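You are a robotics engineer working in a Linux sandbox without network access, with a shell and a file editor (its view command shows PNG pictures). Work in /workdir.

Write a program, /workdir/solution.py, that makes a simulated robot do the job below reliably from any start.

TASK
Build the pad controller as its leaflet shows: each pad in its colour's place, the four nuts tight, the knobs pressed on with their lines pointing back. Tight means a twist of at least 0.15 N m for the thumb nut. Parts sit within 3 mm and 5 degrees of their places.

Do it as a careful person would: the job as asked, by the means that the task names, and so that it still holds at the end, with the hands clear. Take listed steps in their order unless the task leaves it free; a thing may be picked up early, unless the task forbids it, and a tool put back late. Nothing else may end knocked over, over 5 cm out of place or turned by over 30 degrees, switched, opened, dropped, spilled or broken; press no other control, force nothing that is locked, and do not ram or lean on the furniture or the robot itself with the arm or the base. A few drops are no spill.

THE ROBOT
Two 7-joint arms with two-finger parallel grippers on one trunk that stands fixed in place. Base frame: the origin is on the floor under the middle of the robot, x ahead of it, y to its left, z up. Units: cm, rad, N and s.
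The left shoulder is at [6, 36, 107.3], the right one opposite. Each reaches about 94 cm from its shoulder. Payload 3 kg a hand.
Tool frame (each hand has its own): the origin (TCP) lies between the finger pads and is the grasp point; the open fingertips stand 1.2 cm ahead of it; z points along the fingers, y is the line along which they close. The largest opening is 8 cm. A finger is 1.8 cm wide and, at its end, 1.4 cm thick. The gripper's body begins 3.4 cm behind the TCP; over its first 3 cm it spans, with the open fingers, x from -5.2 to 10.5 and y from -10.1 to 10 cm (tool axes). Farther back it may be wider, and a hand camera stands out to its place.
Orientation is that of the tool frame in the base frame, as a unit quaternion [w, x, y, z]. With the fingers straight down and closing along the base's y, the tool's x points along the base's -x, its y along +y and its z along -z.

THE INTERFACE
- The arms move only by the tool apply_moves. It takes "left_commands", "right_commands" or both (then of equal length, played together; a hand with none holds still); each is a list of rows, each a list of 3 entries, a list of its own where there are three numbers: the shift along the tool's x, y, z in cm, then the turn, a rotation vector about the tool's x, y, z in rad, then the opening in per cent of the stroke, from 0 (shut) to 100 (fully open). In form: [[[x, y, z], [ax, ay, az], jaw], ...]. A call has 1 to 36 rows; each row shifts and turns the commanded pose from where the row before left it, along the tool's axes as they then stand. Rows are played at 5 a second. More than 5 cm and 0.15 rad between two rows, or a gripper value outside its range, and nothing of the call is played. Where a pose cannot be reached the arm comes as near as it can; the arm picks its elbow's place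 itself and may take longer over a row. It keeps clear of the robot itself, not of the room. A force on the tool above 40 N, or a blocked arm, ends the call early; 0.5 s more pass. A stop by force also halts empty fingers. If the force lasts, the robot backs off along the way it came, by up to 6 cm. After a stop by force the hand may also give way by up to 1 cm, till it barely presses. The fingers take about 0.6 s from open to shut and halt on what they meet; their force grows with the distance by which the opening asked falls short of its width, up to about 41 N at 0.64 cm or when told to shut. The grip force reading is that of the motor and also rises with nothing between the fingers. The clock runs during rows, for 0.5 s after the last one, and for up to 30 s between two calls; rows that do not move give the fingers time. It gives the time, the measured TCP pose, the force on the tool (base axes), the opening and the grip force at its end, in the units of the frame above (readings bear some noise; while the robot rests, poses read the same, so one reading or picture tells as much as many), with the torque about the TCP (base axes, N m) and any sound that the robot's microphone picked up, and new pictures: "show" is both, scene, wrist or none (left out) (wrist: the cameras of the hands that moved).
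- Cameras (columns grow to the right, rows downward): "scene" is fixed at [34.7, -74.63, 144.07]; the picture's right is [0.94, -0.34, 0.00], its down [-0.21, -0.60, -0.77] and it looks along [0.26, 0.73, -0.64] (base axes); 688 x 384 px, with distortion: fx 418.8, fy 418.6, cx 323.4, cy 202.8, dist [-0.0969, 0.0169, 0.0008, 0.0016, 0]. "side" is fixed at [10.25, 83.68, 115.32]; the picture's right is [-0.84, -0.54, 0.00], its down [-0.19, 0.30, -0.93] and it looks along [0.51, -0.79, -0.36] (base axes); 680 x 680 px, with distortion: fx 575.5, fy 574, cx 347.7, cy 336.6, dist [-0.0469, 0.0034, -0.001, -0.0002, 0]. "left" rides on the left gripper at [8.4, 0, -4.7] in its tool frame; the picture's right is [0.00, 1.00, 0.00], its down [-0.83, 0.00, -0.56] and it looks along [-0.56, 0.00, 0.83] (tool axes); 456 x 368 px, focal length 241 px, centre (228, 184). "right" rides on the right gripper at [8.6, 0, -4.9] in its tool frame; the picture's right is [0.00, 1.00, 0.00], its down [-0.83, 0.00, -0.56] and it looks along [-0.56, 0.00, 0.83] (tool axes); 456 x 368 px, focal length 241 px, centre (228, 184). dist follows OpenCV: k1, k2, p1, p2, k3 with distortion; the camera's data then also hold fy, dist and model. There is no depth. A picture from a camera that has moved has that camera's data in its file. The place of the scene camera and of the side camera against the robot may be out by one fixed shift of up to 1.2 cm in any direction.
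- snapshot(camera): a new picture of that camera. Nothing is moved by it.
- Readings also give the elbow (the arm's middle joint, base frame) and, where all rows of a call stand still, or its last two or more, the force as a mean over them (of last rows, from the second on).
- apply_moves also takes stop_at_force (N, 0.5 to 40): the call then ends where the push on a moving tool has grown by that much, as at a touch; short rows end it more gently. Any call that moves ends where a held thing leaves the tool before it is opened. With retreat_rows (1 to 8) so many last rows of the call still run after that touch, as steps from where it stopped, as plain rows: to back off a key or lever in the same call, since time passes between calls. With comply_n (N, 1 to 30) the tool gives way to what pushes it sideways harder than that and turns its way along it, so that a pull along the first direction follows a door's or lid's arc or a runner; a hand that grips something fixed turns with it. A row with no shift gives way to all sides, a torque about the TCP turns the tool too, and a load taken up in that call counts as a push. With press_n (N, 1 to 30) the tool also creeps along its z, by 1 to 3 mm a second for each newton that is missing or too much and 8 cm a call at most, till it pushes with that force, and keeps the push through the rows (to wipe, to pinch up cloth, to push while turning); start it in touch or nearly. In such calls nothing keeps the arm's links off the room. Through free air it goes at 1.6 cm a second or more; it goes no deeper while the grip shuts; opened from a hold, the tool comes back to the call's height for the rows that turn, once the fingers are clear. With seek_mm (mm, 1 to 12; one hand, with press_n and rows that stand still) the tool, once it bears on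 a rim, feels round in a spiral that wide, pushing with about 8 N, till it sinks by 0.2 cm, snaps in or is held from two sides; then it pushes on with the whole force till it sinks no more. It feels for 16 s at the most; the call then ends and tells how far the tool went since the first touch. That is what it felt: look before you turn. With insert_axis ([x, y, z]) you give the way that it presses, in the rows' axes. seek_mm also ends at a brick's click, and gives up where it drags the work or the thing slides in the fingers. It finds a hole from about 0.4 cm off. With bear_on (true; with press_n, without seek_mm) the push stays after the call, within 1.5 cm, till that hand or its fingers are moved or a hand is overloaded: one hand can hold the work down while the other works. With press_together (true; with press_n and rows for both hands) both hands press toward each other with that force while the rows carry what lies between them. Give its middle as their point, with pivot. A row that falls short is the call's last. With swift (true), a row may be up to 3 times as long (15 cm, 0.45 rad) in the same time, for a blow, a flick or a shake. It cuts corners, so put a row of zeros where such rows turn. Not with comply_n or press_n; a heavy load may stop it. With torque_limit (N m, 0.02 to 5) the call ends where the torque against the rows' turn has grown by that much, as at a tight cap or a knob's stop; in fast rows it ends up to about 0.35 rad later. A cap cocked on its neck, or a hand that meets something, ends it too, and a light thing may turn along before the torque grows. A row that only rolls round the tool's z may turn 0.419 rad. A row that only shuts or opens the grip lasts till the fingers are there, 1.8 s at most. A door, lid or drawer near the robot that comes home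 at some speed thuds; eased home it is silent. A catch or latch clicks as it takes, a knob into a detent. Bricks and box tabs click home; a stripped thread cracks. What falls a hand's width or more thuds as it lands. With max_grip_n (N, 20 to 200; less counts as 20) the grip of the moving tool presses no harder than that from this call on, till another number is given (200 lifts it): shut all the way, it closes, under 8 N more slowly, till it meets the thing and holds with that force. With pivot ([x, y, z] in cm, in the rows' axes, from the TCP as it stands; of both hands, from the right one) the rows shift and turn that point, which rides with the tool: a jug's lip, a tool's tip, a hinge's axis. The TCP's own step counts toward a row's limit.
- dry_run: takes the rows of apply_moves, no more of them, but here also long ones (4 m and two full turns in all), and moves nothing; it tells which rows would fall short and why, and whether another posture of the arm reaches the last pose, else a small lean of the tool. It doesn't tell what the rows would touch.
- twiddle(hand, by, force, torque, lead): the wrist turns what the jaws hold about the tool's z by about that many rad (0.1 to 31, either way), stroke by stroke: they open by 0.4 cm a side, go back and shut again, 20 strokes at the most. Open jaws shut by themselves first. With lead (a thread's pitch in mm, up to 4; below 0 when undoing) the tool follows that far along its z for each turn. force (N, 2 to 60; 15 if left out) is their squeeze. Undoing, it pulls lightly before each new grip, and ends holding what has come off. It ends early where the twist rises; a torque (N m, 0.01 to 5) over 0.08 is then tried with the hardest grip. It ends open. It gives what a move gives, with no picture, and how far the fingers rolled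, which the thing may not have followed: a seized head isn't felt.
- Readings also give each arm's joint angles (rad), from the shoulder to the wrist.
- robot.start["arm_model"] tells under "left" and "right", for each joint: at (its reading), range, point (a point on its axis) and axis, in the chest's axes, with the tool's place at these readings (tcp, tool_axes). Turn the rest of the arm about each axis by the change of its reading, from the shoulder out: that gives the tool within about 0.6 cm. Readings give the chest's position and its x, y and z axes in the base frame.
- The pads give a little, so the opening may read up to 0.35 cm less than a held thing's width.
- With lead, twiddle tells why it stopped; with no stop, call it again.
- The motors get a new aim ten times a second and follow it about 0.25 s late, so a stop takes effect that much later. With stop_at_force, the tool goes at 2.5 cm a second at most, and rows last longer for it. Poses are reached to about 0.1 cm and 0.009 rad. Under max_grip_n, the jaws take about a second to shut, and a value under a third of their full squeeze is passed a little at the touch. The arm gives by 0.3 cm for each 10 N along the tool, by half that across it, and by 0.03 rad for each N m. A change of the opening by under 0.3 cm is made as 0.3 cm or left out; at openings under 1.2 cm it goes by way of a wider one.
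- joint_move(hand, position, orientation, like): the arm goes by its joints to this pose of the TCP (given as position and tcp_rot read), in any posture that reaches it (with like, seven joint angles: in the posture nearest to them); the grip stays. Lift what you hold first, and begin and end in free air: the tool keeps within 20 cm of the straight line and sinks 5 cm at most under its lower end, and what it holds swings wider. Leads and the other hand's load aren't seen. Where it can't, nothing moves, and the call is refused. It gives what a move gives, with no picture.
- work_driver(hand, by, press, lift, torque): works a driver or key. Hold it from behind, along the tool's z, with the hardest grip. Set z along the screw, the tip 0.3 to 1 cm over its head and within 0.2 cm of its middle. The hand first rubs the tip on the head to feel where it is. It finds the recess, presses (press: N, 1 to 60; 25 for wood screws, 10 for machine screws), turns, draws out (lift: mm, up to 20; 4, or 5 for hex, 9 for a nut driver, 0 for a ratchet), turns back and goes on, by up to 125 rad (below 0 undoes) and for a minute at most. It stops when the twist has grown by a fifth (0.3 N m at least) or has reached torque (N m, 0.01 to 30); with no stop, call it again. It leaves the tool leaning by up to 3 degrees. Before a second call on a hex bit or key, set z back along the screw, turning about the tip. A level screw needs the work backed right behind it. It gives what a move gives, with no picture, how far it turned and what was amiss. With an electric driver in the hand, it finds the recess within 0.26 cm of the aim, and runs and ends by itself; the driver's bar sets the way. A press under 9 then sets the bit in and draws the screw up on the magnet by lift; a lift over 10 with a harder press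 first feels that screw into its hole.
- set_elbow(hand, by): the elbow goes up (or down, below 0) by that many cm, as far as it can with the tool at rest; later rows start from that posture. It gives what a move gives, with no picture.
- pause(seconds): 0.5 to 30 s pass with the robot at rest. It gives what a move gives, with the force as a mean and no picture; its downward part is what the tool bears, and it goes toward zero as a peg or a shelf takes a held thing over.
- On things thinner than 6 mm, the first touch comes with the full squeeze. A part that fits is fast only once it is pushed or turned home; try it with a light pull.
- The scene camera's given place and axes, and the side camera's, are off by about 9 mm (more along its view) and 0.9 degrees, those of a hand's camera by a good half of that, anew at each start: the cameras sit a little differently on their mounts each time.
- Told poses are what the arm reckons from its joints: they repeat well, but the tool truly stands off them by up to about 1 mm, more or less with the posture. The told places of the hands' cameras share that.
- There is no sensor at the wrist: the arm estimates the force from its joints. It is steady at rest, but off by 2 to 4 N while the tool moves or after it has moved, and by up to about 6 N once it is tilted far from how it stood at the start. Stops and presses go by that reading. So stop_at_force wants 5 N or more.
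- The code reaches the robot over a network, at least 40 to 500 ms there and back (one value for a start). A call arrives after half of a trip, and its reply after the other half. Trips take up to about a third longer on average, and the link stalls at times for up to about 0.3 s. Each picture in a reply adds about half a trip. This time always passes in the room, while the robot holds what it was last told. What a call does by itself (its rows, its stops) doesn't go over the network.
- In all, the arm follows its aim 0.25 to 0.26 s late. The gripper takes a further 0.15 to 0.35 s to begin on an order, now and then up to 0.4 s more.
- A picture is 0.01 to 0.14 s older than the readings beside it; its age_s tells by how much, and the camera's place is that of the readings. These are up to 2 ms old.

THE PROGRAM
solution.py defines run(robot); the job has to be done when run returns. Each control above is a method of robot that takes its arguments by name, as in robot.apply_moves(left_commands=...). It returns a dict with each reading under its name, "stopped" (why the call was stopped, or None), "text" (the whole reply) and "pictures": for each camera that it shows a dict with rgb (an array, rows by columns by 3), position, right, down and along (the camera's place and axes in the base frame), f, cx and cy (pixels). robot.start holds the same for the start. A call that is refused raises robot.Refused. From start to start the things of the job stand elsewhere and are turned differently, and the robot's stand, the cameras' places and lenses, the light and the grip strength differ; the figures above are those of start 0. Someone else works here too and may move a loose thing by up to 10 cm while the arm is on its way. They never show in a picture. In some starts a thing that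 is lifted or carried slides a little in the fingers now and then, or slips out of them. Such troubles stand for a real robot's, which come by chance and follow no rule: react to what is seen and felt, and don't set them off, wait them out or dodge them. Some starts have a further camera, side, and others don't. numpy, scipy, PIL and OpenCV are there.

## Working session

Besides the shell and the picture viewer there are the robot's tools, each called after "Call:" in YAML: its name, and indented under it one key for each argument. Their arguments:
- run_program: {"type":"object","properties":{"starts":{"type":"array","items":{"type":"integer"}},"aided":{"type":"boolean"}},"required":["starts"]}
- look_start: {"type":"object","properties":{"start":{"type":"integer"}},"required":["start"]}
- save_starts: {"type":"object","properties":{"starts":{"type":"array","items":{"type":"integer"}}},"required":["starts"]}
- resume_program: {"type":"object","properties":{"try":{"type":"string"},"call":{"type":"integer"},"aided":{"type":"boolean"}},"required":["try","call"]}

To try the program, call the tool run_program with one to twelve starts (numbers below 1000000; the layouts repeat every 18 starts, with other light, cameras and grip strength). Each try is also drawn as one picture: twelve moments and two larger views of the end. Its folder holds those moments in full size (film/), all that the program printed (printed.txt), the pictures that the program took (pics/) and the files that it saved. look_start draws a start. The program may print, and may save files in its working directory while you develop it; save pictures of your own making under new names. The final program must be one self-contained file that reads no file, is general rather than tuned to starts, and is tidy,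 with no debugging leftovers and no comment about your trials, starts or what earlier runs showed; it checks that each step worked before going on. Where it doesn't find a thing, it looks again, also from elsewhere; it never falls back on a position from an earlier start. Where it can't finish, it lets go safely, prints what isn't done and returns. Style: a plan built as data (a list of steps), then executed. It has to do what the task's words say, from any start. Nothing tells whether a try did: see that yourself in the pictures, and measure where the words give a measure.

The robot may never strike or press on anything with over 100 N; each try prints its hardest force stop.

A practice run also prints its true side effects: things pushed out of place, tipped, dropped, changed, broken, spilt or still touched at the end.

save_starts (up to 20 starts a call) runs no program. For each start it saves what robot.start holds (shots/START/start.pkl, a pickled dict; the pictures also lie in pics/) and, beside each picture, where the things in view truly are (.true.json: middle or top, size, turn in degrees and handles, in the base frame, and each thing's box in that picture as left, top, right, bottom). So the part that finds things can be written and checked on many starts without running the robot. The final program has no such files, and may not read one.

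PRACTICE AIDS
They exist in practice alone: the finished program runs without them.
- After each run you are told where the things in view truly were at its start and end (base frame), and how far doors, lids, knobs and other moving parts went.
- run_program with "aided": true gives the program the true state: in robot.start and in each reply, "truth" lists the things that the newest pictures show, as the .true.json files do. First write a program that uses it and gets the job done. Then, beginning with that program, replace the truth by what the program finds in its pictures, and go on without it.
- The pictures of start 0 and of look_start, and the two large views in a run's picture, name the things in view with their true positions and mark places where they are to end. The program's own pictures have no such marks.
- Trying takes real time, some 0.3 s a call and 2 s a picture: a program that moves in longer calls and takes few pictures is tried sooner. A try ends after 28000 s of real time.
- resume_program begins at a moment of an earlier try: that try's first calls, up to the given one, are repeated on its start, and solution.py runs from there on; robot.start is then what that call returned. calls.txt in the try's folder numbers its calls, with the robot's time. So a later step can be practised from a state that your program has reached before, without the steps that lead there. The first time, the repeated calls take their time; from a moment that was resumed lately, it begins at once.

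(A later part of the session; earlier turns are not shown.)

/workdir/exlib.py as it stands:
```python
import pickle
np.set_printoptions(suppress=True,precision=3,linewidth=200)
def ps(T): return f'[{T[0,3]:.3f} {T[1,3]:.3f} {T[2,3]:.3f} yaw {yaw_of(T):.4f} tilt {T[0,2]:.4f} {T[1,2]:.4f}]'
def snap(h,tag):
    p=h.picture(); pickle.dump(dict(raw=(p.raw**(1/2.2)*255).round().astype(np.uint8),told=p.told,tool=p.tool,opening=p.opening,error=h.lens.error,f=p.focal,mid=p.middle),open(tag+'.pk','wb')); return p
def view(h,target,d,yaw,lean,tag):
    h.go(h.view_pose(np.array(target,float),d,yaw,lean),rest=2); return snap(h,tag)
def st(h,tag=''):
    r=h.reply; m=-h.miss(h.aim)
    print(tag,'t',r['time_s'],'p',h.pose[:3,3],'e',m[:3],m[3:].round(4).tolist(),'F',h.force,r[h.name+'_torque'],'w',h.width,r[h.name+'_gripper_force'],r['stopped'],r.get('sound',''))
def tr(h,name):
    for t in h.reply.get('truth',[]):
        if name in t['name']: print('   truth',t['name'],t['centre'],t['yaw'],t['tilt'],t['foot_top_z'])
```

```bash
cd /workdir; ls; ls runs; wc -l src/* exlib.py ex*.py dev.py tools_m.py; cat mk.sh; cat src/a_head.py
```

```text
__pycache__
base.py
dev.py
ex1.py
ex2.py
ex3.py
ex4.py
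ex5.py
ex6.py
ex7.py
exlib.py
kin.py
m1.py
m2.py
m3.py
m4.py
m5.py
m6.py
m7.py
m8.py
meas.py
mk.sh
pics
runs
shots
solution.py
src
start0
tmp
tools_m.py
002_start1
003_start0
004_start0
005_start0
006_start0
007_start0
008_start0
009_start0
010_start0
011_start0
012_start0
013_start0
014_start0
  103 src/a_head.py
  192 src/b_picture.py
   86 src/c_hand.py
   13 exlib.py
   39 ex1.py
   14 ex2.py
   31 ex3.py
   36 ex4.py
   68 ex5.py
   35 ex6.py
   49 ex7.py
   13 exlib.py
   49 dev.py
   43 tools_m.py
  771 total
#!/bin/bash
# usage: mk.sh experiment.py
cd /workdir; cat src/[a-y]_*.py exlib.py "$1" > solution.py; python -m py_compile solution.py
"""Builds the pad controller: board, pads, face plate, thumb nuts and knobs.

Lengths are in cm, angles in rad. A pose is a 4 x 4 matrix. The kit's axes are those of someone who sits before the
controller: x to the right, y to the back, z up. Board and plate have their origin in the middle of their top face,
the base in the middle of its floor, small parts in the middle of their foot.
"""
from collections import namedtuple
from dataclasses import dataclass
from itertools import product

import cv2
import numpy as np
from scipy.spatial.transform import Rotation

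# ---------------------------------------------------------------- the kit and the robot

SHEET = (12.4, 7.3)  # half sizes of board and plate
POCKETS = [((column - 1.5) * 4.4, -row * 4.4) for row in range(2) for column in range(4)]  # back row first
STUDS = [(-11.1, 5.0), (11.1, 5.0), (-11.1, -5.0), (11.1, -5.0)]
SHAFTS = [(-5.2, 4.9), (0.0, 4.9), (5.2, 4.9)]
FLOOR_HEIGHT = 1.6  # of the base's floor over the table
TRESTLE_HEIGHT = 2.0
BOARD_THICKNESS, PLATE_THICKNESS = 0.16, 0.2
GRID_HEIGHT = 0.3
SPACER_HEIGHT, STUD_HEIGHT = 0.85, 2.2  # over the base's floor
TIP = 1.2  # of the fingers, ahead of the TCP
LENS_AXES = Rotation.from_euler("zy", [np.pi / 2, -0.5973]).as_matrix()  # right, down and along in the tool's axes


# ---------------------------------------------------------------- geometry

def turn(vector):
    return cv2.Rodrigues(np.asarray(vector, float))[0]


def turn_vector(matrix):
    return Rotation.from_matrix(matrix).as_rotvec()


def pose_of(place, axes=None):
    pose = np.eye(4)
    pose[:3, 3] = place
    if axes is not None:
        pose[:3, :3] = axes
    return pose


def level_pose(x, y, z, yaw=0.0):
    return pose_of([x, y, z], turn([0, 0, yaw]))


def tool_pose(place, yaw=0.0, lean=0.0, lean_way=None):
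    """Fingers down with the camera looking along yaw; the fingertips then lean out towards lean_way."""
    way = yaw if lean_way is None else lean_way
    tilt = turn(lean * np.array([np.sin(way), -np.cos(way), 0]))
    return pose_of(place, tilt @ turn([0, 0, yaw]) @ np.diag([-1.0, 1.0, -1.0]))


def moved(pose, shift):
    return pose_of(shift) @ pose


def nudged(pose, change):
    """The pose shifted and turned along its own axes."""
    return pose @ pose_of(change[:3], turn(change[3:6]))


def inverse(pose):
    return pose_of(-pose[:3, :3].T @ pose[:3, 3], pose[:3, :3].T)


def carry(pose, points):
    return np.asarray(points, float) @ pose[:3, :3].T + pose[:3, 3]


def yaw_of(pose):
    return np.arctan2(-pose[0, 1], pose[1, 1])


def tilt_of(pose):
    return np.arctan2(np.hypot(pose[0, 2], pose[1, 2]), abs(pose[2, 2]))


def wrap(angle, period=2 * np.pi):
    return (angle + period / 2) % period - period / 2


def unit(vectors):
    return vectors / np.maximum(np.linalg.norm(vectors, axis=-1, keepdims=True), 1e-9)


def apart(a, b):
    """The level distance of two places."""
    return float(np.hypot(a[0] - b[0], a[1] - b[1]))


def corners(*spans):
    return np.array(list(product(*spans)), float)


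MOUNT = pose_of([8.6, 0, -4.9], LENS_AXES)  # where a hand's camera is meant to sit, in the tool's frame
```

```bash
cd /workdir; cat src/b_picture.py src/c_hand.py
```

```text
# ---------------------------------------------------------------- pictures and edges

@dataclass
class Lens:
    """What is learnt of a hand's camera: how it sits off its told place, and its white balance."""
    error: np.ndarray
    gains: np.ndarray


class Picture:
    def __init__(self, data, lens, place, opening):
        axes = Rotation.from_matrix(np.stack([data["right"], data["down"], data["along"]], axis=1)).as_matrix()
        self.lens, self.tool, self.opening = lens, pose_of(place, axes @ MOUNT[:3, :3].T), opening
        self.focal, self.middle = data["f"], np.array([data["cx"], data["cy"]])
        self.told = self.tool @ MOUNT
        self.raw = (data["rgb"].astype(np.float32) / 255) ** 2.2
        self.size = np.array(self.raw.shape[1::-1])

    @property
    def light(self):
        return self.raw * self.lens.gains.astype(np.float32)

    @property
    def eye(self):
        return nudged(self.told, self.lens.error)

    def project(self, points, eye=None):
        seen = carry(inverse(self.eye if eye is None else eye), points)
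        return self.middle + self.focal * seen[..., :2] / np.maximum(seen[..., 2:], 0.1)

    def on_level(self, pixels, z):
        rays = np.insert((np.asarray(pixels, float) - self.middle) / self.focal, 2, 1.0, axis=-1) @ self.eye[:3, :3].T
        return self.eye[:3, 3] + rays * (z - self.eye[2, 3]) / np.minimum(rays[..., 2:], -1e-3)

    def free(self, held=None):
        """1 where neither the gripper nor the thing that it holds (given by its corners) hides the view."""
        mask = np.ones(self.raw.shape[:2], np.uint8)
        solids = [] if held is None else [held]
        for side in (-1, 1):
            inner = self.opening / 2 - 0.15
            tip = corners((-1.1, 1.1), (side * inner, side * (inner + 1.75)), (-0.9, TIP + 0.15))
            root = corners((-1.4, 1.4), (side * inner, side * (inner + 3.1)), (-3.6,))
            solids.append(carry(self.tool, np.vstack([tip, root])))
        for solid in solids:
            cv2.fillConvexPoly(mask, cv2.convexHull(self.project(solid).astype(np.int32)), 0)
        return cv2.erode(mask, np.ones((7, 7), np.uint8), borderValue=0)


def sample(image, pixels):
    """The image at the given pixels (rows x columns x 2); 0 outside it."""
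    pixels = np.clip(pixels - 0.5, -9, 9999).astype(np.float32)
    return cv2.remap(image, pixels[..., 0], pixels[..., 1], cv2.INTER_LINEAR)


# An edge sample is a row: its point, its direction, the radius of a rod whose flank it is (else 0), the normal of a
# wall that must face away from the camera (else 0), and the mix of red, green and blue that is higher on its left.
BRIGHT = np.array([1, 1, 1]) / 3
GREEN = np.array([-1.0, 1.0, 0.0])
BLUE = np.array([0.0, 0.0, 1.0])


def samples(points, along, mix, radius=0.0, wall=0.0):
    rows = np.zeros((len(points), 13))
    rows[:, :3], rows[:, 3:6], rows[:, 6], rows[:, 7:10], rows[:, 10:] = points, along, radius, wall, mix
    return rows


def line(start, end, count, mix, wall=0, radius=0.0):
    """A straight edge; wall is 1 where a wall falls away on its right and -1 where one does on its left."""
    start, end = np.array(start, float), np.array(end, float)
    along = unit(end - start)
    points = start + np.linspace(0.1, 0.9, count)[:, None] * (end - start)
    return samples(points, along, mix, radius, wall * np.cross(along, [0, 0, 1]))


def square(middle, half, z, count, mix, wall=0):
    ends = [(middle[0] + a * half[0], middle[1] + b * half[1], z) for a, b in ((-1, -1), (1, -1), (1, 1), (-1, 1))]
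    return np.vstack([line(ends[k], ends[(k + 1) % 4], count, mix, wall) for k in range(4)])


def circle(middle, radius, z, count, mix, wall=0):
    angles = np.linspace(0, 2 * np.pi, count, endpoint=False)
    out = np.stack([np.cos(angles), np.sin(angles), np.zeros(count)], axis=1)
    return samples([*middle, z] + radius * out, np.cross([0, 0, 1], out), mix, 0.0, wall * out)


def rod(middle, radius, low, high, count, mix):
    ends = (*middle, low), (*middle, high)
    return np.vstack([line(*ends, count, mix, radius=radius), line(*ends[::-1], count, mix, radius=radius)])


def edge_pixels(shape, pose, picture, eye):
    points, along = carry(pose, shape[:, :3]), shape[:, 3:6] @ pose[:3, :3].T
    points = points + shape[:, 6:7] * unit(np.cross(along, eye[:3, 3] - points))
    return picture.project(points, eye), points, along


Found = namedtuple("Found", "pixels normals seen good")


def search_edges(shape, pose, picture, light, free, span):
    """Looks across each edge sample, span pixels either way, for the nearest strong step."""
    eye = picture.eye
    pixels, points, along = edge_pixels(shape, pose, picture, eye)
    tangents = unit(picture.project(points + 0.01 * along) - pixels)
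    normals = np.stack([tangents[:, 1], -tangents[:, 0]], axis=1)
    steps = np.arange(-span - 1, span + 1.01, 0.25)
    spots = pixels[:, None] + steps[:, None] * normals[:, None]
    profile = sum(sample(light, spots + side * tangents[:, None]) for side in (-0.8, 0, 0.8))
    level = profile.mean(axis=(1, 2)) + 0.01
    profile = np.einsum("nsc,nc->ns", profile, shape[:, 10:])
    rise, steps = profile[:, 4:] - profile[:, :-4], steps[2:-2]
    rise, steps = (rise[:, :-2] + rise[:, 1:-1] + rise[:, 2:]) / 3, steps[1:-1]
    peaks = (rise[:, 1:-1] >= rise[:, :-2]) & (rise[:, 1:-1] > rise[:, 2:])
    best = 1 + np.argmax(peaks * rise[:, 1:-1] * np.exp(-0.4 * (steps[1:-1] / span) ** 2), axis=1)
    rows = np.arange(len(shape))
    before, top, after = (rise[rows, best + k] for k in (-1, 0, 1))
    offset = steps[best] + 0.125 * (before - after) / np.minimum(before - 2 * top + after, -1e-9)
    facing = np.einsum("nc,nc->n", shape[:, 7:10] @ pose[:3, :3].T, eye[:3, 3] - points)
    seen = (sample(free, pixels[:, None])[:, 0] > 0) & (facing <= 0)
    good = seen & peaks[rows, best - 1] & (top > 0.06 * level)
    return Found(pixels + np.clip(offset, -span, span)[:, None] * normals, normals, seen, good)


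Fit = namedtuple("Fit", "pose share count")  # share: of the edge samples in view, those that lie on an edge
LEVEL, UPRIGHT, ANY = (0, 1, 5), (0, 1, 2, 5), (0, 1, 2, 3, 4, 5)


def fit(shape, pose, pictures, freedoms=LEVEL, spans=(6, 3, 2, 1.5), held=None, calibrate=False, tone=1.0):
    """Moves the pose till the shape lies on the pictures' edges; with calibrate, the camera on its mount too."""
    lens, count = pictures[0].lens, len(freedoms)
    images = [(cv2.GaussianBlur(picture.light, (0, 0), 0.5) ** tone, picture.free(held)) for picture in pictures]
    stiffness = np.array([0.2, 0.2, 0.2, 1, 1, 1])[list(freedoms)]
    if calibrate:
        stiffness = np.r_[stiffness, 1, 1, 1, 30, 30, 30]

    def state(values):
        change = np.zeros(6)
        change[list(freedoms)] = values[:count]
        return nudged(pose, change), lens.error + (values[count:] if calibrate else 0)

    def misses(values):
        place, error = state(values)
        return np.concatenate([
            ((edge_pixels(shape, place, picture, nudged(picture.told, error))[0] - found.pixels)
             * found.normals).sum(axis=1)[found.good] for picture, found in zip(pictures, finds)])

    for span in spans:
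        finds = [search_edges(shape, pose, picture, *image, span) for picture, image in zip(pictures, images)]
        values = np.zeros(len(stiffness))
        miss = misses(values)
        if len(miss) < 8:
            return Fit(pose, 0.0, 0)
        slopes = np.stack([(misses(1e-4 * row) - miss) / 1e-4 for row in np.eye(len(values))], axis=1)
        for scale in np.geomspace(span, max(0.3, span / 6), 8):
            weighed = slopes / (1 + ((miss + slopes @ values) / scale) ** 2)[:, None]
            values = -np.linalg.solve(weighed.T @ slopes + np.diag(stiffness ** 2), weighed.T @ miss)
        hits = int((abs(misses(values)) < 0.9).sum())
        pose, lens.error = state(values)
    return Fit(pose, hits / sum(found.seen.sum() for found in finds), hits)


def board_shape():
    edges = [square((0, 0), SHEET, 0, 16, GREEN, 1), square((0, -2.2), (9.22, 4.82), GRID_HEIGHT, 12, BRIGHT, 1)]
    edges += [square(pocket, (1.78, 1.78), GRID_HEIGHT, 6, -BRIGHT, -1) for pocket in POCKETS]
    return np.vstack(edges + [circle(stud, 0.4, 0, 12, -GREEN, -1) for stud in STUDS])


def plate_shape():
    edges = [square((0, 0), SHEET, 0, 16, BRIGHT, 1)]
    edges += [square(pocket, (1.575, 1.575), 0, 6, -BLUE, -1) for pocket in POCKETS]
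    edges += [circle(shaft, 0.4, 0, 12, -BRIGHT, -1) for shaft in SHAFTS]
    return np.vstack(edges + [circle(stud, 0.275, 0, 8, -BRIGHT, -1) for stud in STUDS])


def pad_shape(mix):
    return np.vstack([square((0, 0), (1.4, 1.4), 1.5, 8, mix), square((0, 0), (1.62, 1.62), 0, 8, mix, -1)])


def stud_shape(low, high):
    return np.vstack([rod(stud, 0.28, low, high, 6, BLUE) for stud in STUDS])


def nut_shape():
    return np.vstack([circle((0, 0), 0.985, 1.48, 24, BRIGHT), circle((0, 0), 0.255, 1.48, 10, -BRIGHT)])


def knob_shape():
    return np.vstack([circle((0, 0), 0.97, 1.8, 24, -BRIGHT, 1), circle((0, 0), 1.05, 0, 24, -BRIGHT, -1),
                      rod((0, 0), 1.02, 0, 1.8, 4, -BRIGHT)])


# ---------------------------------------------------------------- the hands

class Trouble(Exception):
    """A step has gone wrong."""


class Hand:
    def __init__(self, robot, name):
        self.robot, self.name = robot, name
        self.side = 1 if name == "left" else -1
        self.shoulder = np.array(robot.start["chest position"]) + [6, 36 * self.side, 0]
        self.lens = Lens(np.zeros(6), np.ones(3))
        self.read(robot.start)
        self.aim, self.jaw = self.pose, 8.0

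    def read(self, reply):
        axes = Rotation.from_quat(np.roll(reply[f"{self.name}_tcp_rot"], -1)).as_matrix()
        self.pose = pose_of(reply[f"{self.name}_position"], axes)
        self.width, self.force = reply[f"{self.name}_width"], np.array(reply[f"{self.name}_wrist_force"])
        self.reply = reply

    def easy_yaw(self, place):
        """The yaw at which the wrist is in the middle of its range."""
        return np.arctan2(place[1] - self.shoulder[1], place[0] - self.shoulder[0]) - 0.785 * self.side

    def split(self, pose):
        """A tool pose as place, tilt and yaw, the yaw counted through the wrist's range."""
        axis = np.cross([0, 0, -1], pose[:3, 2])
        tilt = unit(axis) * np.arctan2(np.linalg.norm(axis), -pose[2, 2])
        easy = self.easy_yaw(pose[:3, 3])
        return np.r_[pose[:3, 3], tilt, easy + wrap(yaw_of(turn(-tilt) @ pose[:3, :3]) - easy)]

    def rows(self, poses, step=4.5):
        rows, aim = [], self.aim
        for pose in poses:
            start, end = self.split(aim), self.split(pose)
            way = end - start
            count = int(max(np.linalg.norm(way[:3]) / step, (np.linalg.norm(way[3:6]) + abs(way[6])) / 0.14)) + 1
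            for share in np.arange(1, count + 1) / count:
                now = start + share * way
                following = pose_of(now[:3], turn(now[3:6]) @ tool_pose(now[:3], now[6])[:3, :3])
                change, aim = inverse(aim) @ following, following
                rows.append([change[:3, 3].tolist(), turn_vector(change[:3, :3]).tolist(), self.jaw / 0.08])
        return rows

    def play(self, *poses, step=4.5, rest=0, **options):
        """Moves the aim through the poses in straight lines; False where the move was stopped or fell short."""
        rows = self.rows(list(poses) + [poses[-1]] * rest, step)
        for first in range(0, len(rows), 36):
            self.read(self.robot.apply_moves(**{f"{self.name}_commands": rows[first:first + 36]}, **options))
            if self.reply["stopped"]:
                break
        miss = self.miss(poses[-1])
        arrived = not self.reply["stopped"] and np.linalg.norm(miss[:3]) < 1.3 and np.linalg.norm(miss[3:]) < 0.06
        self.aim = poses[-1] if arrived else self.pose
        return arrived

    def go(self, *poses, step=4.5, rest=1, **options):
        """A move through free air. What the tool misses at its end is made up for in the next move."""
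        arrived = self.play(*poses, step=step, rest=rest, **options)
        miss = 0.6 * self.miss(self.aim)
        self.aim = pose_of(self.aim[:3, 3] - miss[:3], turn(-miss[3:]) @ self.aim[:3, :3])
        return arrived

    def set_jaw(self, opening, **options):
        self.jaw = float(np.clip(opening, 0, 8))
        self.play(self.aim, **options)

    def miss(self, pose):
        return np.r_[pose[:3, 3] - self.pose[:3, 3], turn_vector(pose[:3, :3] @ self.pose[:3, :3].T)]

    def settle(self, pose, tries=5, near=0.035):
        """Makes up for the joints' friction, till the tool stands at the pose."""
        for _ in range(tries):
            miss = self.miss(pose)
            if np.linalg.norm(miss[:2]) < near and abs(miss[2]) < 0.06 and abs(miss[3:]).max() < 0.0035:
                break
            self.go(pose)

    def picture(self):
        self.play(self.aim, show="wrist")
        return Picture(self.reply["pictures"][self.name], self.lens, self.pose[:3, 3], self.width)

    def view_pose(self, target, distance, yaw=0.0, lean=0.0):
        axes = tool_pose(target, yaw, lean)[:3, :3]
        return pose_of(target[:3] - axes @ (distance * LENS_AXES[:, 2] + MOUNT[:3, 3]), axes)
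```

```bash
cd /workdir; cat exlib.py dev.py tools_m.py; echo ------; cat ex7.py; echo -----; cat ex6.py; echo ----; cat ex4.py; echo ----; cat ex3.py
```

```text
import pickle
np.set_printoptions(suppress=True,precision=3,linewidth=200)
def ps(T): return f'[{T[0,3]:.3f} {T[1,3]:.3f} {T[2,3]:.3f} yaw {yaw_of(T):.4f} tilt {T[0,2]:.4f} {T[1,2]:.4f}]'
def snap(h,tag):
    p=h.picture(); pickle.dump(dict(raw=(p.raw**(1/2.2)*255).round().astype(np.uint8),told=p.told,tool=p.tool,opening=p.opening,error=h.lens.error,f=p.focal,mid=p.middle),open(tag+'.pk','wb')); return p
def view(h,target,d,yaw,lean,tag):
    h.go(h.view_pose(np.array(target,float),d,yaw,lean),rest=2); return snap(h,tag)
def st(h,tag=''):
    r=h.reply; m=-h.miss(h.aim)
    print(tag,'t',r['time_s'],'p',h.pose[:3,3],'e',m[:3],m[3:].round(4).tolist(),'F',h.force,r[h.name+'_torque'],'w',h.width,r[h.name+'_gripper_force'],r['stopped'],r.get('sound',''))
def tr(h,name):
    for t in h.reply.get('truth',[]):
        if name in t['name']: print('   truth',t['name'],t['centre'],t['yaw'],t['tilt'],t['foot_top_z'])
import glob,pickle,json,sys,os
for _f in sorted(glob.glob('/workdir/src/[a-y]_*.py')): exec(compile(open(_f).read(),_f,'exec'))
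from tools_m import montage,pk
np.set_printoptions(suppress=True,precision=3,linewidth=200)
def lens_axes(data): return Rotation.from_matrix(np.stack([data['right'],data['down'],data['along']],axis=1)).as_matrix()
def mkpic(d,lens,opening=8,mount=(8.55,0,-4.8)):
    C=lens_axes(d);R=C@LENS_AXES.T
    return Picture(d,lens,d['position']-R@np.array(mount),opening)
def srgb(p,g=1): return (np.clip(p.light*g,0,1)**(1/2.2)*255).astype(np.uint8)
def overlay(p,items,k=2,g=1,held=None,gamma=1):
    I=cv2.resize(srgb(p,g),None,fx=k,fy=k,interpolation=cv2.INTER_CUBIC)
    fr=p.free(held)
    cs,_=cv2.findContours(cv2.resize(fr,None,fx=k,fy=k,interpolation=cv2.INTER_NEAREST),cv2.RETR_LIST,cv2.CHAIN_APPROX_NONE);cv2.drawContours(I,cs,-1,(0,255,0),1)
    for shape,pose in items:
        f=search_edges(shape,pose,p,cv2.GaussianBlur(p.light,(0,0),.5)**gamma,fr,1.5);uv=edge_pixels(shape,pose,p,p.eye)[0]
        for u,q,s,gd in zip(uv,f.pixels,f.seen,f.good):
            if s: cv2.circle(I,tuple((u*k-.5).round().astype(int).tolist()),1,(255,0,255) if gd and np.linalg.norm(u-q)<.9 else (0,255,255),-1)
    return I
def crop(p,items,P,r=40,k=5,g=1,gamma=1,held=None):
    I=overlay(p,items,k,g,held,gamma);u=(p.project(np.array(P))*k).astype(int);I=cv2.copyMakeBorder(I,r*k,r*k,r*k,r*k,0)
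    u=np.clip(u,0,p.size*k)
    return I[u[1]:u[1]+2*r*k,u[0]:u[0]+2*r*k]
def ps(T): return f'[{T[0,3]:.3f} {T[1,3]:.3f} {T[2,3]:.3f} yaw {yaw_of(T):.4f} tilt {T[0,2]:.4f} {T[1,2]:.4f}]'
def dims(make,x0,pose,pics,freedoms=LEVEL,spans=(3,2,2,1.5,1.5),gamma=1):
    from scipy.optimize import least_squares
    names=list(x0);x=np.array([x0[n] for n in names],float);n=len(names)
    poses=pose if isinstance(pose,list) else [pose]
    for span in spans:
        sh=make(**dict(zip(names,x)))
        F=[[search_edges(sh,T,p,cv2.GaussianBlur(p.light,(0,0),.5)**gamma,p.free(),span) for p in pics] for T in poses]
        def st(v):
            out=[]
            for i,T in enumerate(poses):
                c=np.zeros(6);c[list(freedoms)]=v[n+i*len(freedoms):n+(i+1)*len(freedoms)];out.append(nudged(T,c))
            return out
        def res(v):
            s=make(**dict(zip(names,v[:n])))
            return np.concatenate([((edge_pixels(s,T,p,p.eye)[0]-f.pixels)*f.normals).sum(1)[f.good] for T,ff in zip(st(v),F) for p,f in zip(pics,ff)]+[(v[:n]-x)*.3,v[n:]*.3])
        s=least_squares(res,np.r_[x,np.zeros(len(freedoms)*len(poses))],loss='cauchy',f_scale=.3,max_nfev=20)
        x=s.x[:n];poses=st(s.x)
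    print(len(s.fun),np.median(abs(s.fun)).round(3),{a:round(float(b),3) for a,b in zip(names,x)})
    for T in poses[:4]: print('   ',ps(T))
    return make(**dict(zip(names,x))),poses
def lp(run,tag,lens=None):
    d=pickle.load(open(glob.glob(f'/workdir/runs/{run:03d}_*/{tag}.pk')[0],'rb'))
    T=d['told'];lens=lens or Lens(d['error'].copy(),np.ones(3))
    return Picture(dict(f=d['f'],cx=d['mid'][0],cy=d['mid'][1],position=T[:3,3],right=T[:3,0],down=T[:3,1],along=T[:3,2],rgb=d['raw']),lens,d['tool'][:3,3],d['opening'])
def sh(run,tags,cols=3,scale=1.4,g=1.5,path='/workdir/tmp/m1.png'):
    montage([srgb(lp(run,t),g)[::-1,::-1] for t in tags.split()],cols,path,scale)
import pickle, json, numpy as np, cv2
def load(i): return pickle.load(open(f'shots/{i}/start.pkl','rb'))
def truth(i):
    T={}
    import glob
    out=[]
    for f in glob.glob(f'shots/{i}/pics/*.true.json'):
        for t in json.load(open(f))['things']:
            k=(t['name'],tuple(t.get('centre',t.get('top',[]))))
            if k not in T: T[k]=t
    return list(T.values())
def montage(ims,cols,path,scale=1):
    h=max(i.shape[0] for i in ims); w=max(i.shape[1] for i in ims)
    rows=(len(ims)+cols-1)//cols
    M=np.zeros((rows*h,cols*w,3),np.uint8)
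    for k,i in enumerate(ims):
        r,c=divmod(k,cols); M[r*h:r*h+i.shape[0],c*w:c*w+i.shape[1]]=i
    if scale!=1: M=cv2.resize(M,None,fx=scale,fy=scale,interpolation=cv2.INTER_CUBIC if scale>1 else cv2.INTER_AREA)
    cv2.imwrite(path,M[:,:,::-1])
import glob
def pk(run,t):
    return pickle.load(open(glob.glob(f'runs/{run:03d}_*/{t}.pkl')[0],'rb'))
def im(run,t): return list(pk(run,t)['pictures'].values())[0]['rgb']
def show(run,tags,cols=3,scale=1.45,path='tmp/m1.png',flip=True):
    montage([im(run,t)[::-1,::-1] if flip else im(run,t) for t in tags.split()],cols,path,scale)
from base import Rz,Rx,Ry,quat_R,Rot
def cam(run,t): return list(pk(run,t)['pictures'].values())[0]
def proj(c,P):
    d=np.asarray(P,float)-c['position']; z=d@c['along']
    return np.stack([c['cx']+c['f']*(d@c['right'])/z,c['cy']+c['f']*(d@c['down'])/z],-1)
def rect(c,o,yaw,hx,hy,s=50,grid=True):
    xs=np.arange(-hx*s,hx*s+1)/s; ys=-np.arange(-hy*s,hy*s+1)/s
    X,Y=np.meshgrid(xs,ys); P=np.stack([X,Y,0*X],-1)@Rz(yaw).T+o
    uv=(proj(c,P)-0.5).astype(np.float32)
    I=cv2.remap(c['rgb'],uv[...,0],uv[...,1],cv2.INTER_CUBIC)
    if grid:
        J=I.copy()
        for x in range(-int(hx),int(hx)+1):
            u=int((x+hx)*s); cv2.line(J,(u,0),(u,I.shape[0]),(255,0,255),1); cv2.putText(I,str(x),(u+2,12),0,0.45,(255,255,0))
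        for y in range(-int(hy),int(hy)+1):
            u=int((hy-y)*s); cv2.line(J,(0,u),(I.shape[1],u),(255,0,255),1); cv2.putText(I,str(y),(2,u-2),0,0.45,(255,255,0))
        I=cv2.addWeighted(I,.7,J,.3,0)
    return I
------
def run(robot):
    L=Hand(robot,'left');R=Hand(robot,'right')
    R.lens.error=np.array([0.008,0.07,-0.519,0.004,0.006,0.002])
    B=level_pose(62,8.1,75.8,-1.57);P=level_pose(66.984,-17.608,76.268,3.0742)
    pics=[]
    for i,(h,y) in enumerate([(13,0),(7,0),(7,.8)]):
        R.go(tool_pose(B[:3,3]+[0,0,h],y),rest=2);pics.append(snap(R,f'r{i}'))
    f=fit(board_shape(),B,pics,UPRIGHT,(8,5,3,2));print(ps(f.pose),f[1:])
    f=fit(stud_shape(1.1,2.1),f.pose,pics,LEVEL,(3,2,1.5),tone=.2);print(ps(f.pose),f[1:]);C=f.pose
    grip=tool_pose([0,0,.7],np.pi/2)
    R.jaw=2.3
    R.go(moved(R.aim,[0,0,4]),moved(P@grip,[0,0,10]),moved(P@grip,[0,0,4]),rest=2);p=snap(R,'g0')
    f=fit(plate_shape(),P,[p],LEVEL);print(ps(f.pose),f[1:]);P=f.pose
    R.go(P@grip,step=1);st(R)
    R.set_jaw(0);st(R,'shut');held=inverse(grip)
    R.go(moved(R.aim,[0,0,1]),moved(R.aim,[0,0,6]),step=1.5,rest=2);st(R,'lift')
    def at(h): return C@level_pose(0,0,h+.2)@inverse(held)
    R.go(at(6),step=2.5,rest=2);st(R,'over')
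    R.go(at(2.9),step=1,rest=2);p=snap(R,'g3')
    f=fit(plate_shape(),p.tool@held,[p],ANY);print(ps(f.pose),f[1:], ps(inverse(p.tool)@f.pose))
    held=inverse(p.tool)@f.pose;R.go(at(2.55));R.settle(at(2.55),near=.02);st(R,'near');print(ps(inverse(C)@R.pose@held))
    for h in np.r_[2.3,2.1,1.9,1.7,1.5,1.3,1.1]:
        R.play(moved(R.aim,[0,0,at(h)[2,3]-R.aim[2,3]]),step=.3,rest=1);st(R,f'h {h:.1f}');print(ps(inverse(C)@R.pose@held))
        if R.pose[2,3]-R.aim[2,3]>.15: break
    p=snap(R,'g4')
    f=fit(plate_shape(),p.tool@held,[p],ANY);print(ps(f.pose),f[1:], ps(inverse(p.tool)@f.pose))
    R.set_jaw(R.width+.5);st(R,'open');R.go(moved(R.aim,[0,0,8]),rest=2);p=snap(R,'g5')
    f=fit(plate_shape(),C@level_pose(0,0,1),[p,view(R,C[:3,3],22,.6,-.1,'g6')],ANY,(12,8,5,3,2));print(ps(f.pose),f[1:]);P=f.pose
    R.go(moved(R.aim,[0,0,2]))
    if tilt_of(P)>.015: return
    N=level_pose(59.3,-33.3,74.05);grip=tool_pose([0,0,.5+1.2],0)
    R.jaw=3.6
    R.go(moved(N@grip,[0,0,12]),moved(N@grip,[0,0,3.5]),rest=2);p=snap(R,'n0')
    f=fit(nut_shape(),N,[p],(0,1),(8,5,3,2));print(ps(f.pose),f[1:]);N=f.pose
    R.go(N@grip,step=1.5);st(R);R.set_jaw(0);st(R,'shut');held=inverse(R.pose)@N
    S=P@level_pose(11.1,-5,0,np.pi/2)
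    at=lambda h: moved(S@inverse(held),[0,0,h])
    R.go(moved(R.aim,[0,0,7]),at(5),at(2.2),rest=2);p=snap(R,'n1')
    f=fit(nut_shape(),p.tool@held,[p],(0,1,2),(5,3,2));print(ps(held),ps(inverse(p.tool)@f.pose),f[1:])
    f=fit(plate_shape(),P,[p],LEVEL,(5,3,2));print(ps(f.pose),f[1:]);S=f.pose@level_pose(11.1,-5,0,np.pi/2)
    held[:2,3]=0
    R.go(at(1.5));R.settle(at(1.5),near=.02);st(R,'near')
    for h in np.r_[1.3,1.1,.9,.7,.5,.3,.1,-.1]:
        R.play(moved(R.aim,[0,0,at(h)[2,3]-R.aim[2,3]]),step=.3,rest=1);st(R,f'h {h:.1f}')
        if R.pose[2,3]-R.aim[2,3]>.15: break
    snap(R,'n2')
    for k in range(4):
        r=robot.twiddle(hand='right',by=20,lead=.8,torque=.2);R.read(r);print(r['text']);R.aim=R.pose;R.jaw=R.width;snap(R,f'n{3+k}');tr(R,'nut');tr(R,'plate')
        if r['stopped']: break
-----
def both(L,R,a,b,step=1.0):
    ra,rb=L.rows([a],step),R.rows([b],step)
    n=max(len(ra),len(rb))+1
    pad=lambda r,h:r+[[[0,0,0],[0,0,0],h.jaw/.08]]*(n-len(r))
    r=L.robot.apply_moves(left_commands=pad(ra,L),right_commands=pad(rb,R));L.read(r);R.read(r);L.aim,R.aim=a,b
def run(robot):
    L=Hand(robot,'left');R=Hand(robot,'right')
    L.lens.error=np.array([ 0.02,0.078,-1.2,-0.003,0.004,0.004])
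    P=level_pose(67,-17.6,76.2,3.08)
    R.jaw=L.jaw=8
    pics=[]
    for i,(h,y) in enumerate([(14,0),(4.5,-1.5),(4.5,0),(4.5,1.5),(4.5,3.0)]):
        R.go(tool_pose(P[:3,3]+[0,0,h],y),rest=2);pics.append(snap(R,f'k{i}'))
    f=fit(plate_shape(),P,pics,UPRIGHT,(10,8,6,4,3,2,1.5),calibrate=True);print(ps(f.pose),f.share,R.lens.error)
    R.go(tool_pose([55,-35,95],1.5))
    B=level_pose(73.8,8.12,75.745,-1.575);pics=[]
    for i,(h,y) in enumerate([(14,0),(6,1.3),(6,-.2),(6,-1.7),(6,-3.2)]):
        L.go(tool_pose(B[:3,3]+[-3,0,h],y),rest=2);pics.append(snap(L,f'm{i}'))
    f=fit(board_shape(),B,pics,UPRIGHT,(10,8,6,4,3,2,1.5),calibrate=True);print(ps(f.pose),f.share,L.lens.error)
    B=level_pose(73.8,8.12,75.745,-1.575)
    gl=B@tool_pose([-11.1,-5,2.4],0);gr=B@tool_pose([11.1,-5,2.4],np.pi)
    L.jaw=R.jaw=3
    L.go(moved(gl,[0,0,10]),moved(gl,[0,0,4]),rest=2);p=snap(L,'l');f=fit(board_shape(),B,[p]);print(ps(f.pose),f[1:]);gl=f.pose@tool_pose([-11.1,-5,2.4],0)
    L.go(gl,step=1.5);st(L)
    print(R.go(moved(gr,[0,0,10]),moved(gr,[0,0,4]),rest=2));st(R);print(R.reply['text'][:300]);p=snap(R,'r');f=fit(board_shape(),B,[p]);print(ps(f.pose),f[1:]);gr=f.pose@tool_pose([11.1,-5,2.4],np.pi)
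    R.go(gr,step=1.5);st(R)
    L.set_jaw(0);R.set_jaw(0);st(L);st(R)
    for k in range(3):
        both(L,R,moved(L.aim,[-4,0,0]),moved(R.aim,[-4,0,0]));st(L,'L');st(R,'R')
    L.set_jaw(3);R.set_jaw(3)
    both(L,R,moved(L.aim,[0,0,8]),moved(R.aim,[0,0,8]),3)
    L.go(tool_pose([45,40,100],0))
    p=view(R,B[:3,3]+[-12,0,0],26,0,-.2,'after');f=fit(board_shape(),moved(B,[-12,0,0]),[p],LEVEL,(10,6,4,2));print(ps(f.pose),f[1:])
    R.go(tool_pose([90,-10,95],0));print(R.reply['text'])
    R.go(tool_pose([62,-18,95],0))
----
MIX=dict(red=(1,-1.75,0),yellow=(0,1,-2.3),blue=(-.25,0,1),purple=(0,-.44,1))
def run(robot):
    L=Hand(robot,'left');R=Hand(robot,'right')
    L.lens.error=np.array([ 0.02,0.078,-1.471,-0.003,0.004,0.004])
    B=level_pose(73.48,8.0,75.745,-1.5724)
    pads=[('yellow',61.4,3.8,-79),('purple',57.6,12.1,33),('purple',48.4,-8.2,-61),('blue',50.4,7.8,64),('red',51,20,-24),('yellow',55.3,1.3,98),('red',58.7,-4.8,-67),('blue',57.4,19.2,117)]
    for i,(c,x,y,a) in enumerate(pads):
        P=level_pose(x,y,74,wrap(np.radians(a),np.pi/2));shape=pad_shape(np.array(MIX[c]))
        depth=.7
        grip=tool_pose([0,0,1.5-depth+1.23],0)
        L.jaw=4.6
        L.go(moved(P@grip,[0,0,8]),moved(P@grip,[0,0,3.5]),rest=3);p=snap(L,f'p{i}a')
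        f=fit(shape[:32],P,[p],LEVEL,(8,5,3,2));print(c,ps(f.pose),f[1:]);P=f.pose
        L.go(P@grip,step=1.5,rest=1);st(L,'down')
        L.set_jaw(0,max_grip_n=20);st(L,'shut')
        held=inverse(grip);held[[0,2],3]=(inverse(L.pose)@P)[[0,2],3]
        T=B@level_pose(*POCKETS[i],0,np.pi/2+(0 if i%2==0 else -np.pi/2))
        at=lambda h: moved(T@inverse(held),[0,0,h])
        L.go(moved(L.aim,[0,0,7]),at(5),at(1.8),rest=2);L.settle(at(1.8));st(L,'near');p=snap(L,f'p{i}b')
        f=fit(board_shape(),B,[p],LEVEL,(5,3,2),held=carry(p.tool@held,corners((-1.7,1.7),(-1.7,1.7),(0,1.5))));print(ps(f.pose),f[1:])
        L.go(at(.5),step=.5);L.settle(at(.5),3);st(L,'.5')
        for h in (0.1,-.15):
            L.play(moved(L.aim,[0,0,at(h)[2,3]-L.aim[2,3]]),step=.5,rest=1);st(L,f'h {h:.1f}')
        snap(L,f'p{i}c')
        L.set_jaw(L.width+.45);st(L,'open')
        L.go(moved(L.aim,[0,0,4]),step=1,rest=2);p=snap(L,f'p{i}d');tr(L,c)
        f=fit(shape[:32],T,[p],LEVEL,(5,3,2));print(ps(inverse(T)@f.pose),f[1:])
    L.jaw=8;p=view(L,B[:3,3],24,0,-.4,'all');f=fit(board_shape(),B,[p],LEVEL,(5,3,2));print(ps(f.pose),f[1:])
    L.go(tool_pose([45,40,100],0))
    c=np.array([67,-17.6,76.2])
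    pics=[view(R,c,d,y,l,f'f{i}') for i,(d,y,l) in enumerate([(32,0,-.45),(27,1.2,-.45),(27,-1.2,-.45),(24,0,-.1)])]
    f=fit(plate_shape(),level_pose(*c,3.07),pics,UPRIGHT,(10,8,6,4,3,2,1.5),calibrate=True);print(ps(f.pose),f.share,R.lens.error)
    pics=[view(R,B[:3,3],d,y,l,f'r{i}') for i,(d,y,l) in enumerate([(26,0,-.2),(26,.7,-.2),(24,-.4,-.1),(22,.2,0)])]
    f=fit(board_shape(),B,pics,UPRIGHT,(5,3,2));print(ps(f.pose),f[1:])
    f=fit(np.vstack([rod(s,.28,1.1,2.1,6,BLUE) for s in STUDS]),f.pose,pics,LEVEL,(3,2,1.5),tone=.2);print(ps(f.pose),f[1:])
    R.go(tool_pose([62,-18,95],0))
----
def run(robot):
    L=Hand(robot,'left');R=Hand(robot,'right')
    L.lens.error=np.array([ 0.02,0.078,-1.471,-0.003,0.004,0.004])
    R.go(tool_pose([40,-36,105],0))
    B=level_pose(68.907,32.822,76.147,0.1268); C=level_pose(73.495,8.02,75.6,-1.5718)
    grip=tool_pose([0,0,1.23],np.pi/2)
    L.jaw=2.2
    L.go(moved(B@grip,[0,0,15]),moved(B@grip,[0,0,1]),rest=2);L.settle(moved(B@grip,[0,0,1]));st(L,'above');snap(L,'g0')
    for dz in (.2,.1,0,-.1,-.2):
        L.go(moved(L.aim,[0,0,(B@grip)[2,3]+dz-L.aim[2,3]]),rest=1);st(L,f'dz {dz}')
    L.go(moved(L.aim,[0,0,.15]));st(L)
    L.set_jaw(0);st(L,'shut');L.go(L.aim,rest=2);st(L);p=snap(L,'g1')
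    f=fit(board_shape(),B,[p],LEVEL);print(ps(f.pose),f[1:], ps(inverse(L.pose)@f.pose))
    B=f.pose;held=inverse(p.tool)@B
    L.go(moved(L.aim,[0,0,1]),step=.5,rest=2);st(L,'lift');tr(L,'board')
    L.go(moved(L.aim,[0,0,6]),step=1.5,rest=2);st(L,'lift');p=snap(L,'g2')
    f=fit(board_shape(),p.tool@held,[p],ANY);print(ps(f.pose),f[1:], ps(inverse(p.tool)@f.pose))
    held=inverse(p.tool)@f.pose
    def at(h): return C@level_pose(0,0,h+.16)@inverse(held)
    L.go(at(7),step=2.5,rest=2);st(L,'over');p=snap(L,'g3')
    f=fit(board_shape(),p.tool@held,[p],ANY);print(ps(f.pose),f[1:], ps(inverse(p.tool)@f.pose))
    held=inverse(p.tool)@f.pose
    L.go(at(2.7),step=2,rest=2);L.settle(at(2.7));st(L,'near');snap(L,'g4')
    for h in np.r_[2.4,2.2,2,1.6,1.2,1,.8,.6,.4,.2,0,-.1]:
        L.go(moved(L.aim,[0,0,at(h)[2,3]-L.aim[2,3]]),step=.3,rest=1);st(L,f'h {h:.1f}')
        if L.pose[2,3]-L.aim[2,3]>.2: break
    p=snap(L,'g5')
    f=fit(board_shape(),p.tool@held,[p],ANY);print(ps(f.pose),f[1:], ps(inverse(p.tool)@f.pose))
    L.set_jaw(2.2);st(L,'open');L.go(moved(L.aim,[0,0,8]),rest=2);p=snap(L,'g6')
    f=fit(board_shape(),f.pose,[p,view(L,C[:3,3],26,-.6,-.3,'g7')],ANY);print(ps(f.pose),f[1:])
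    print(L.reply['text'])
```

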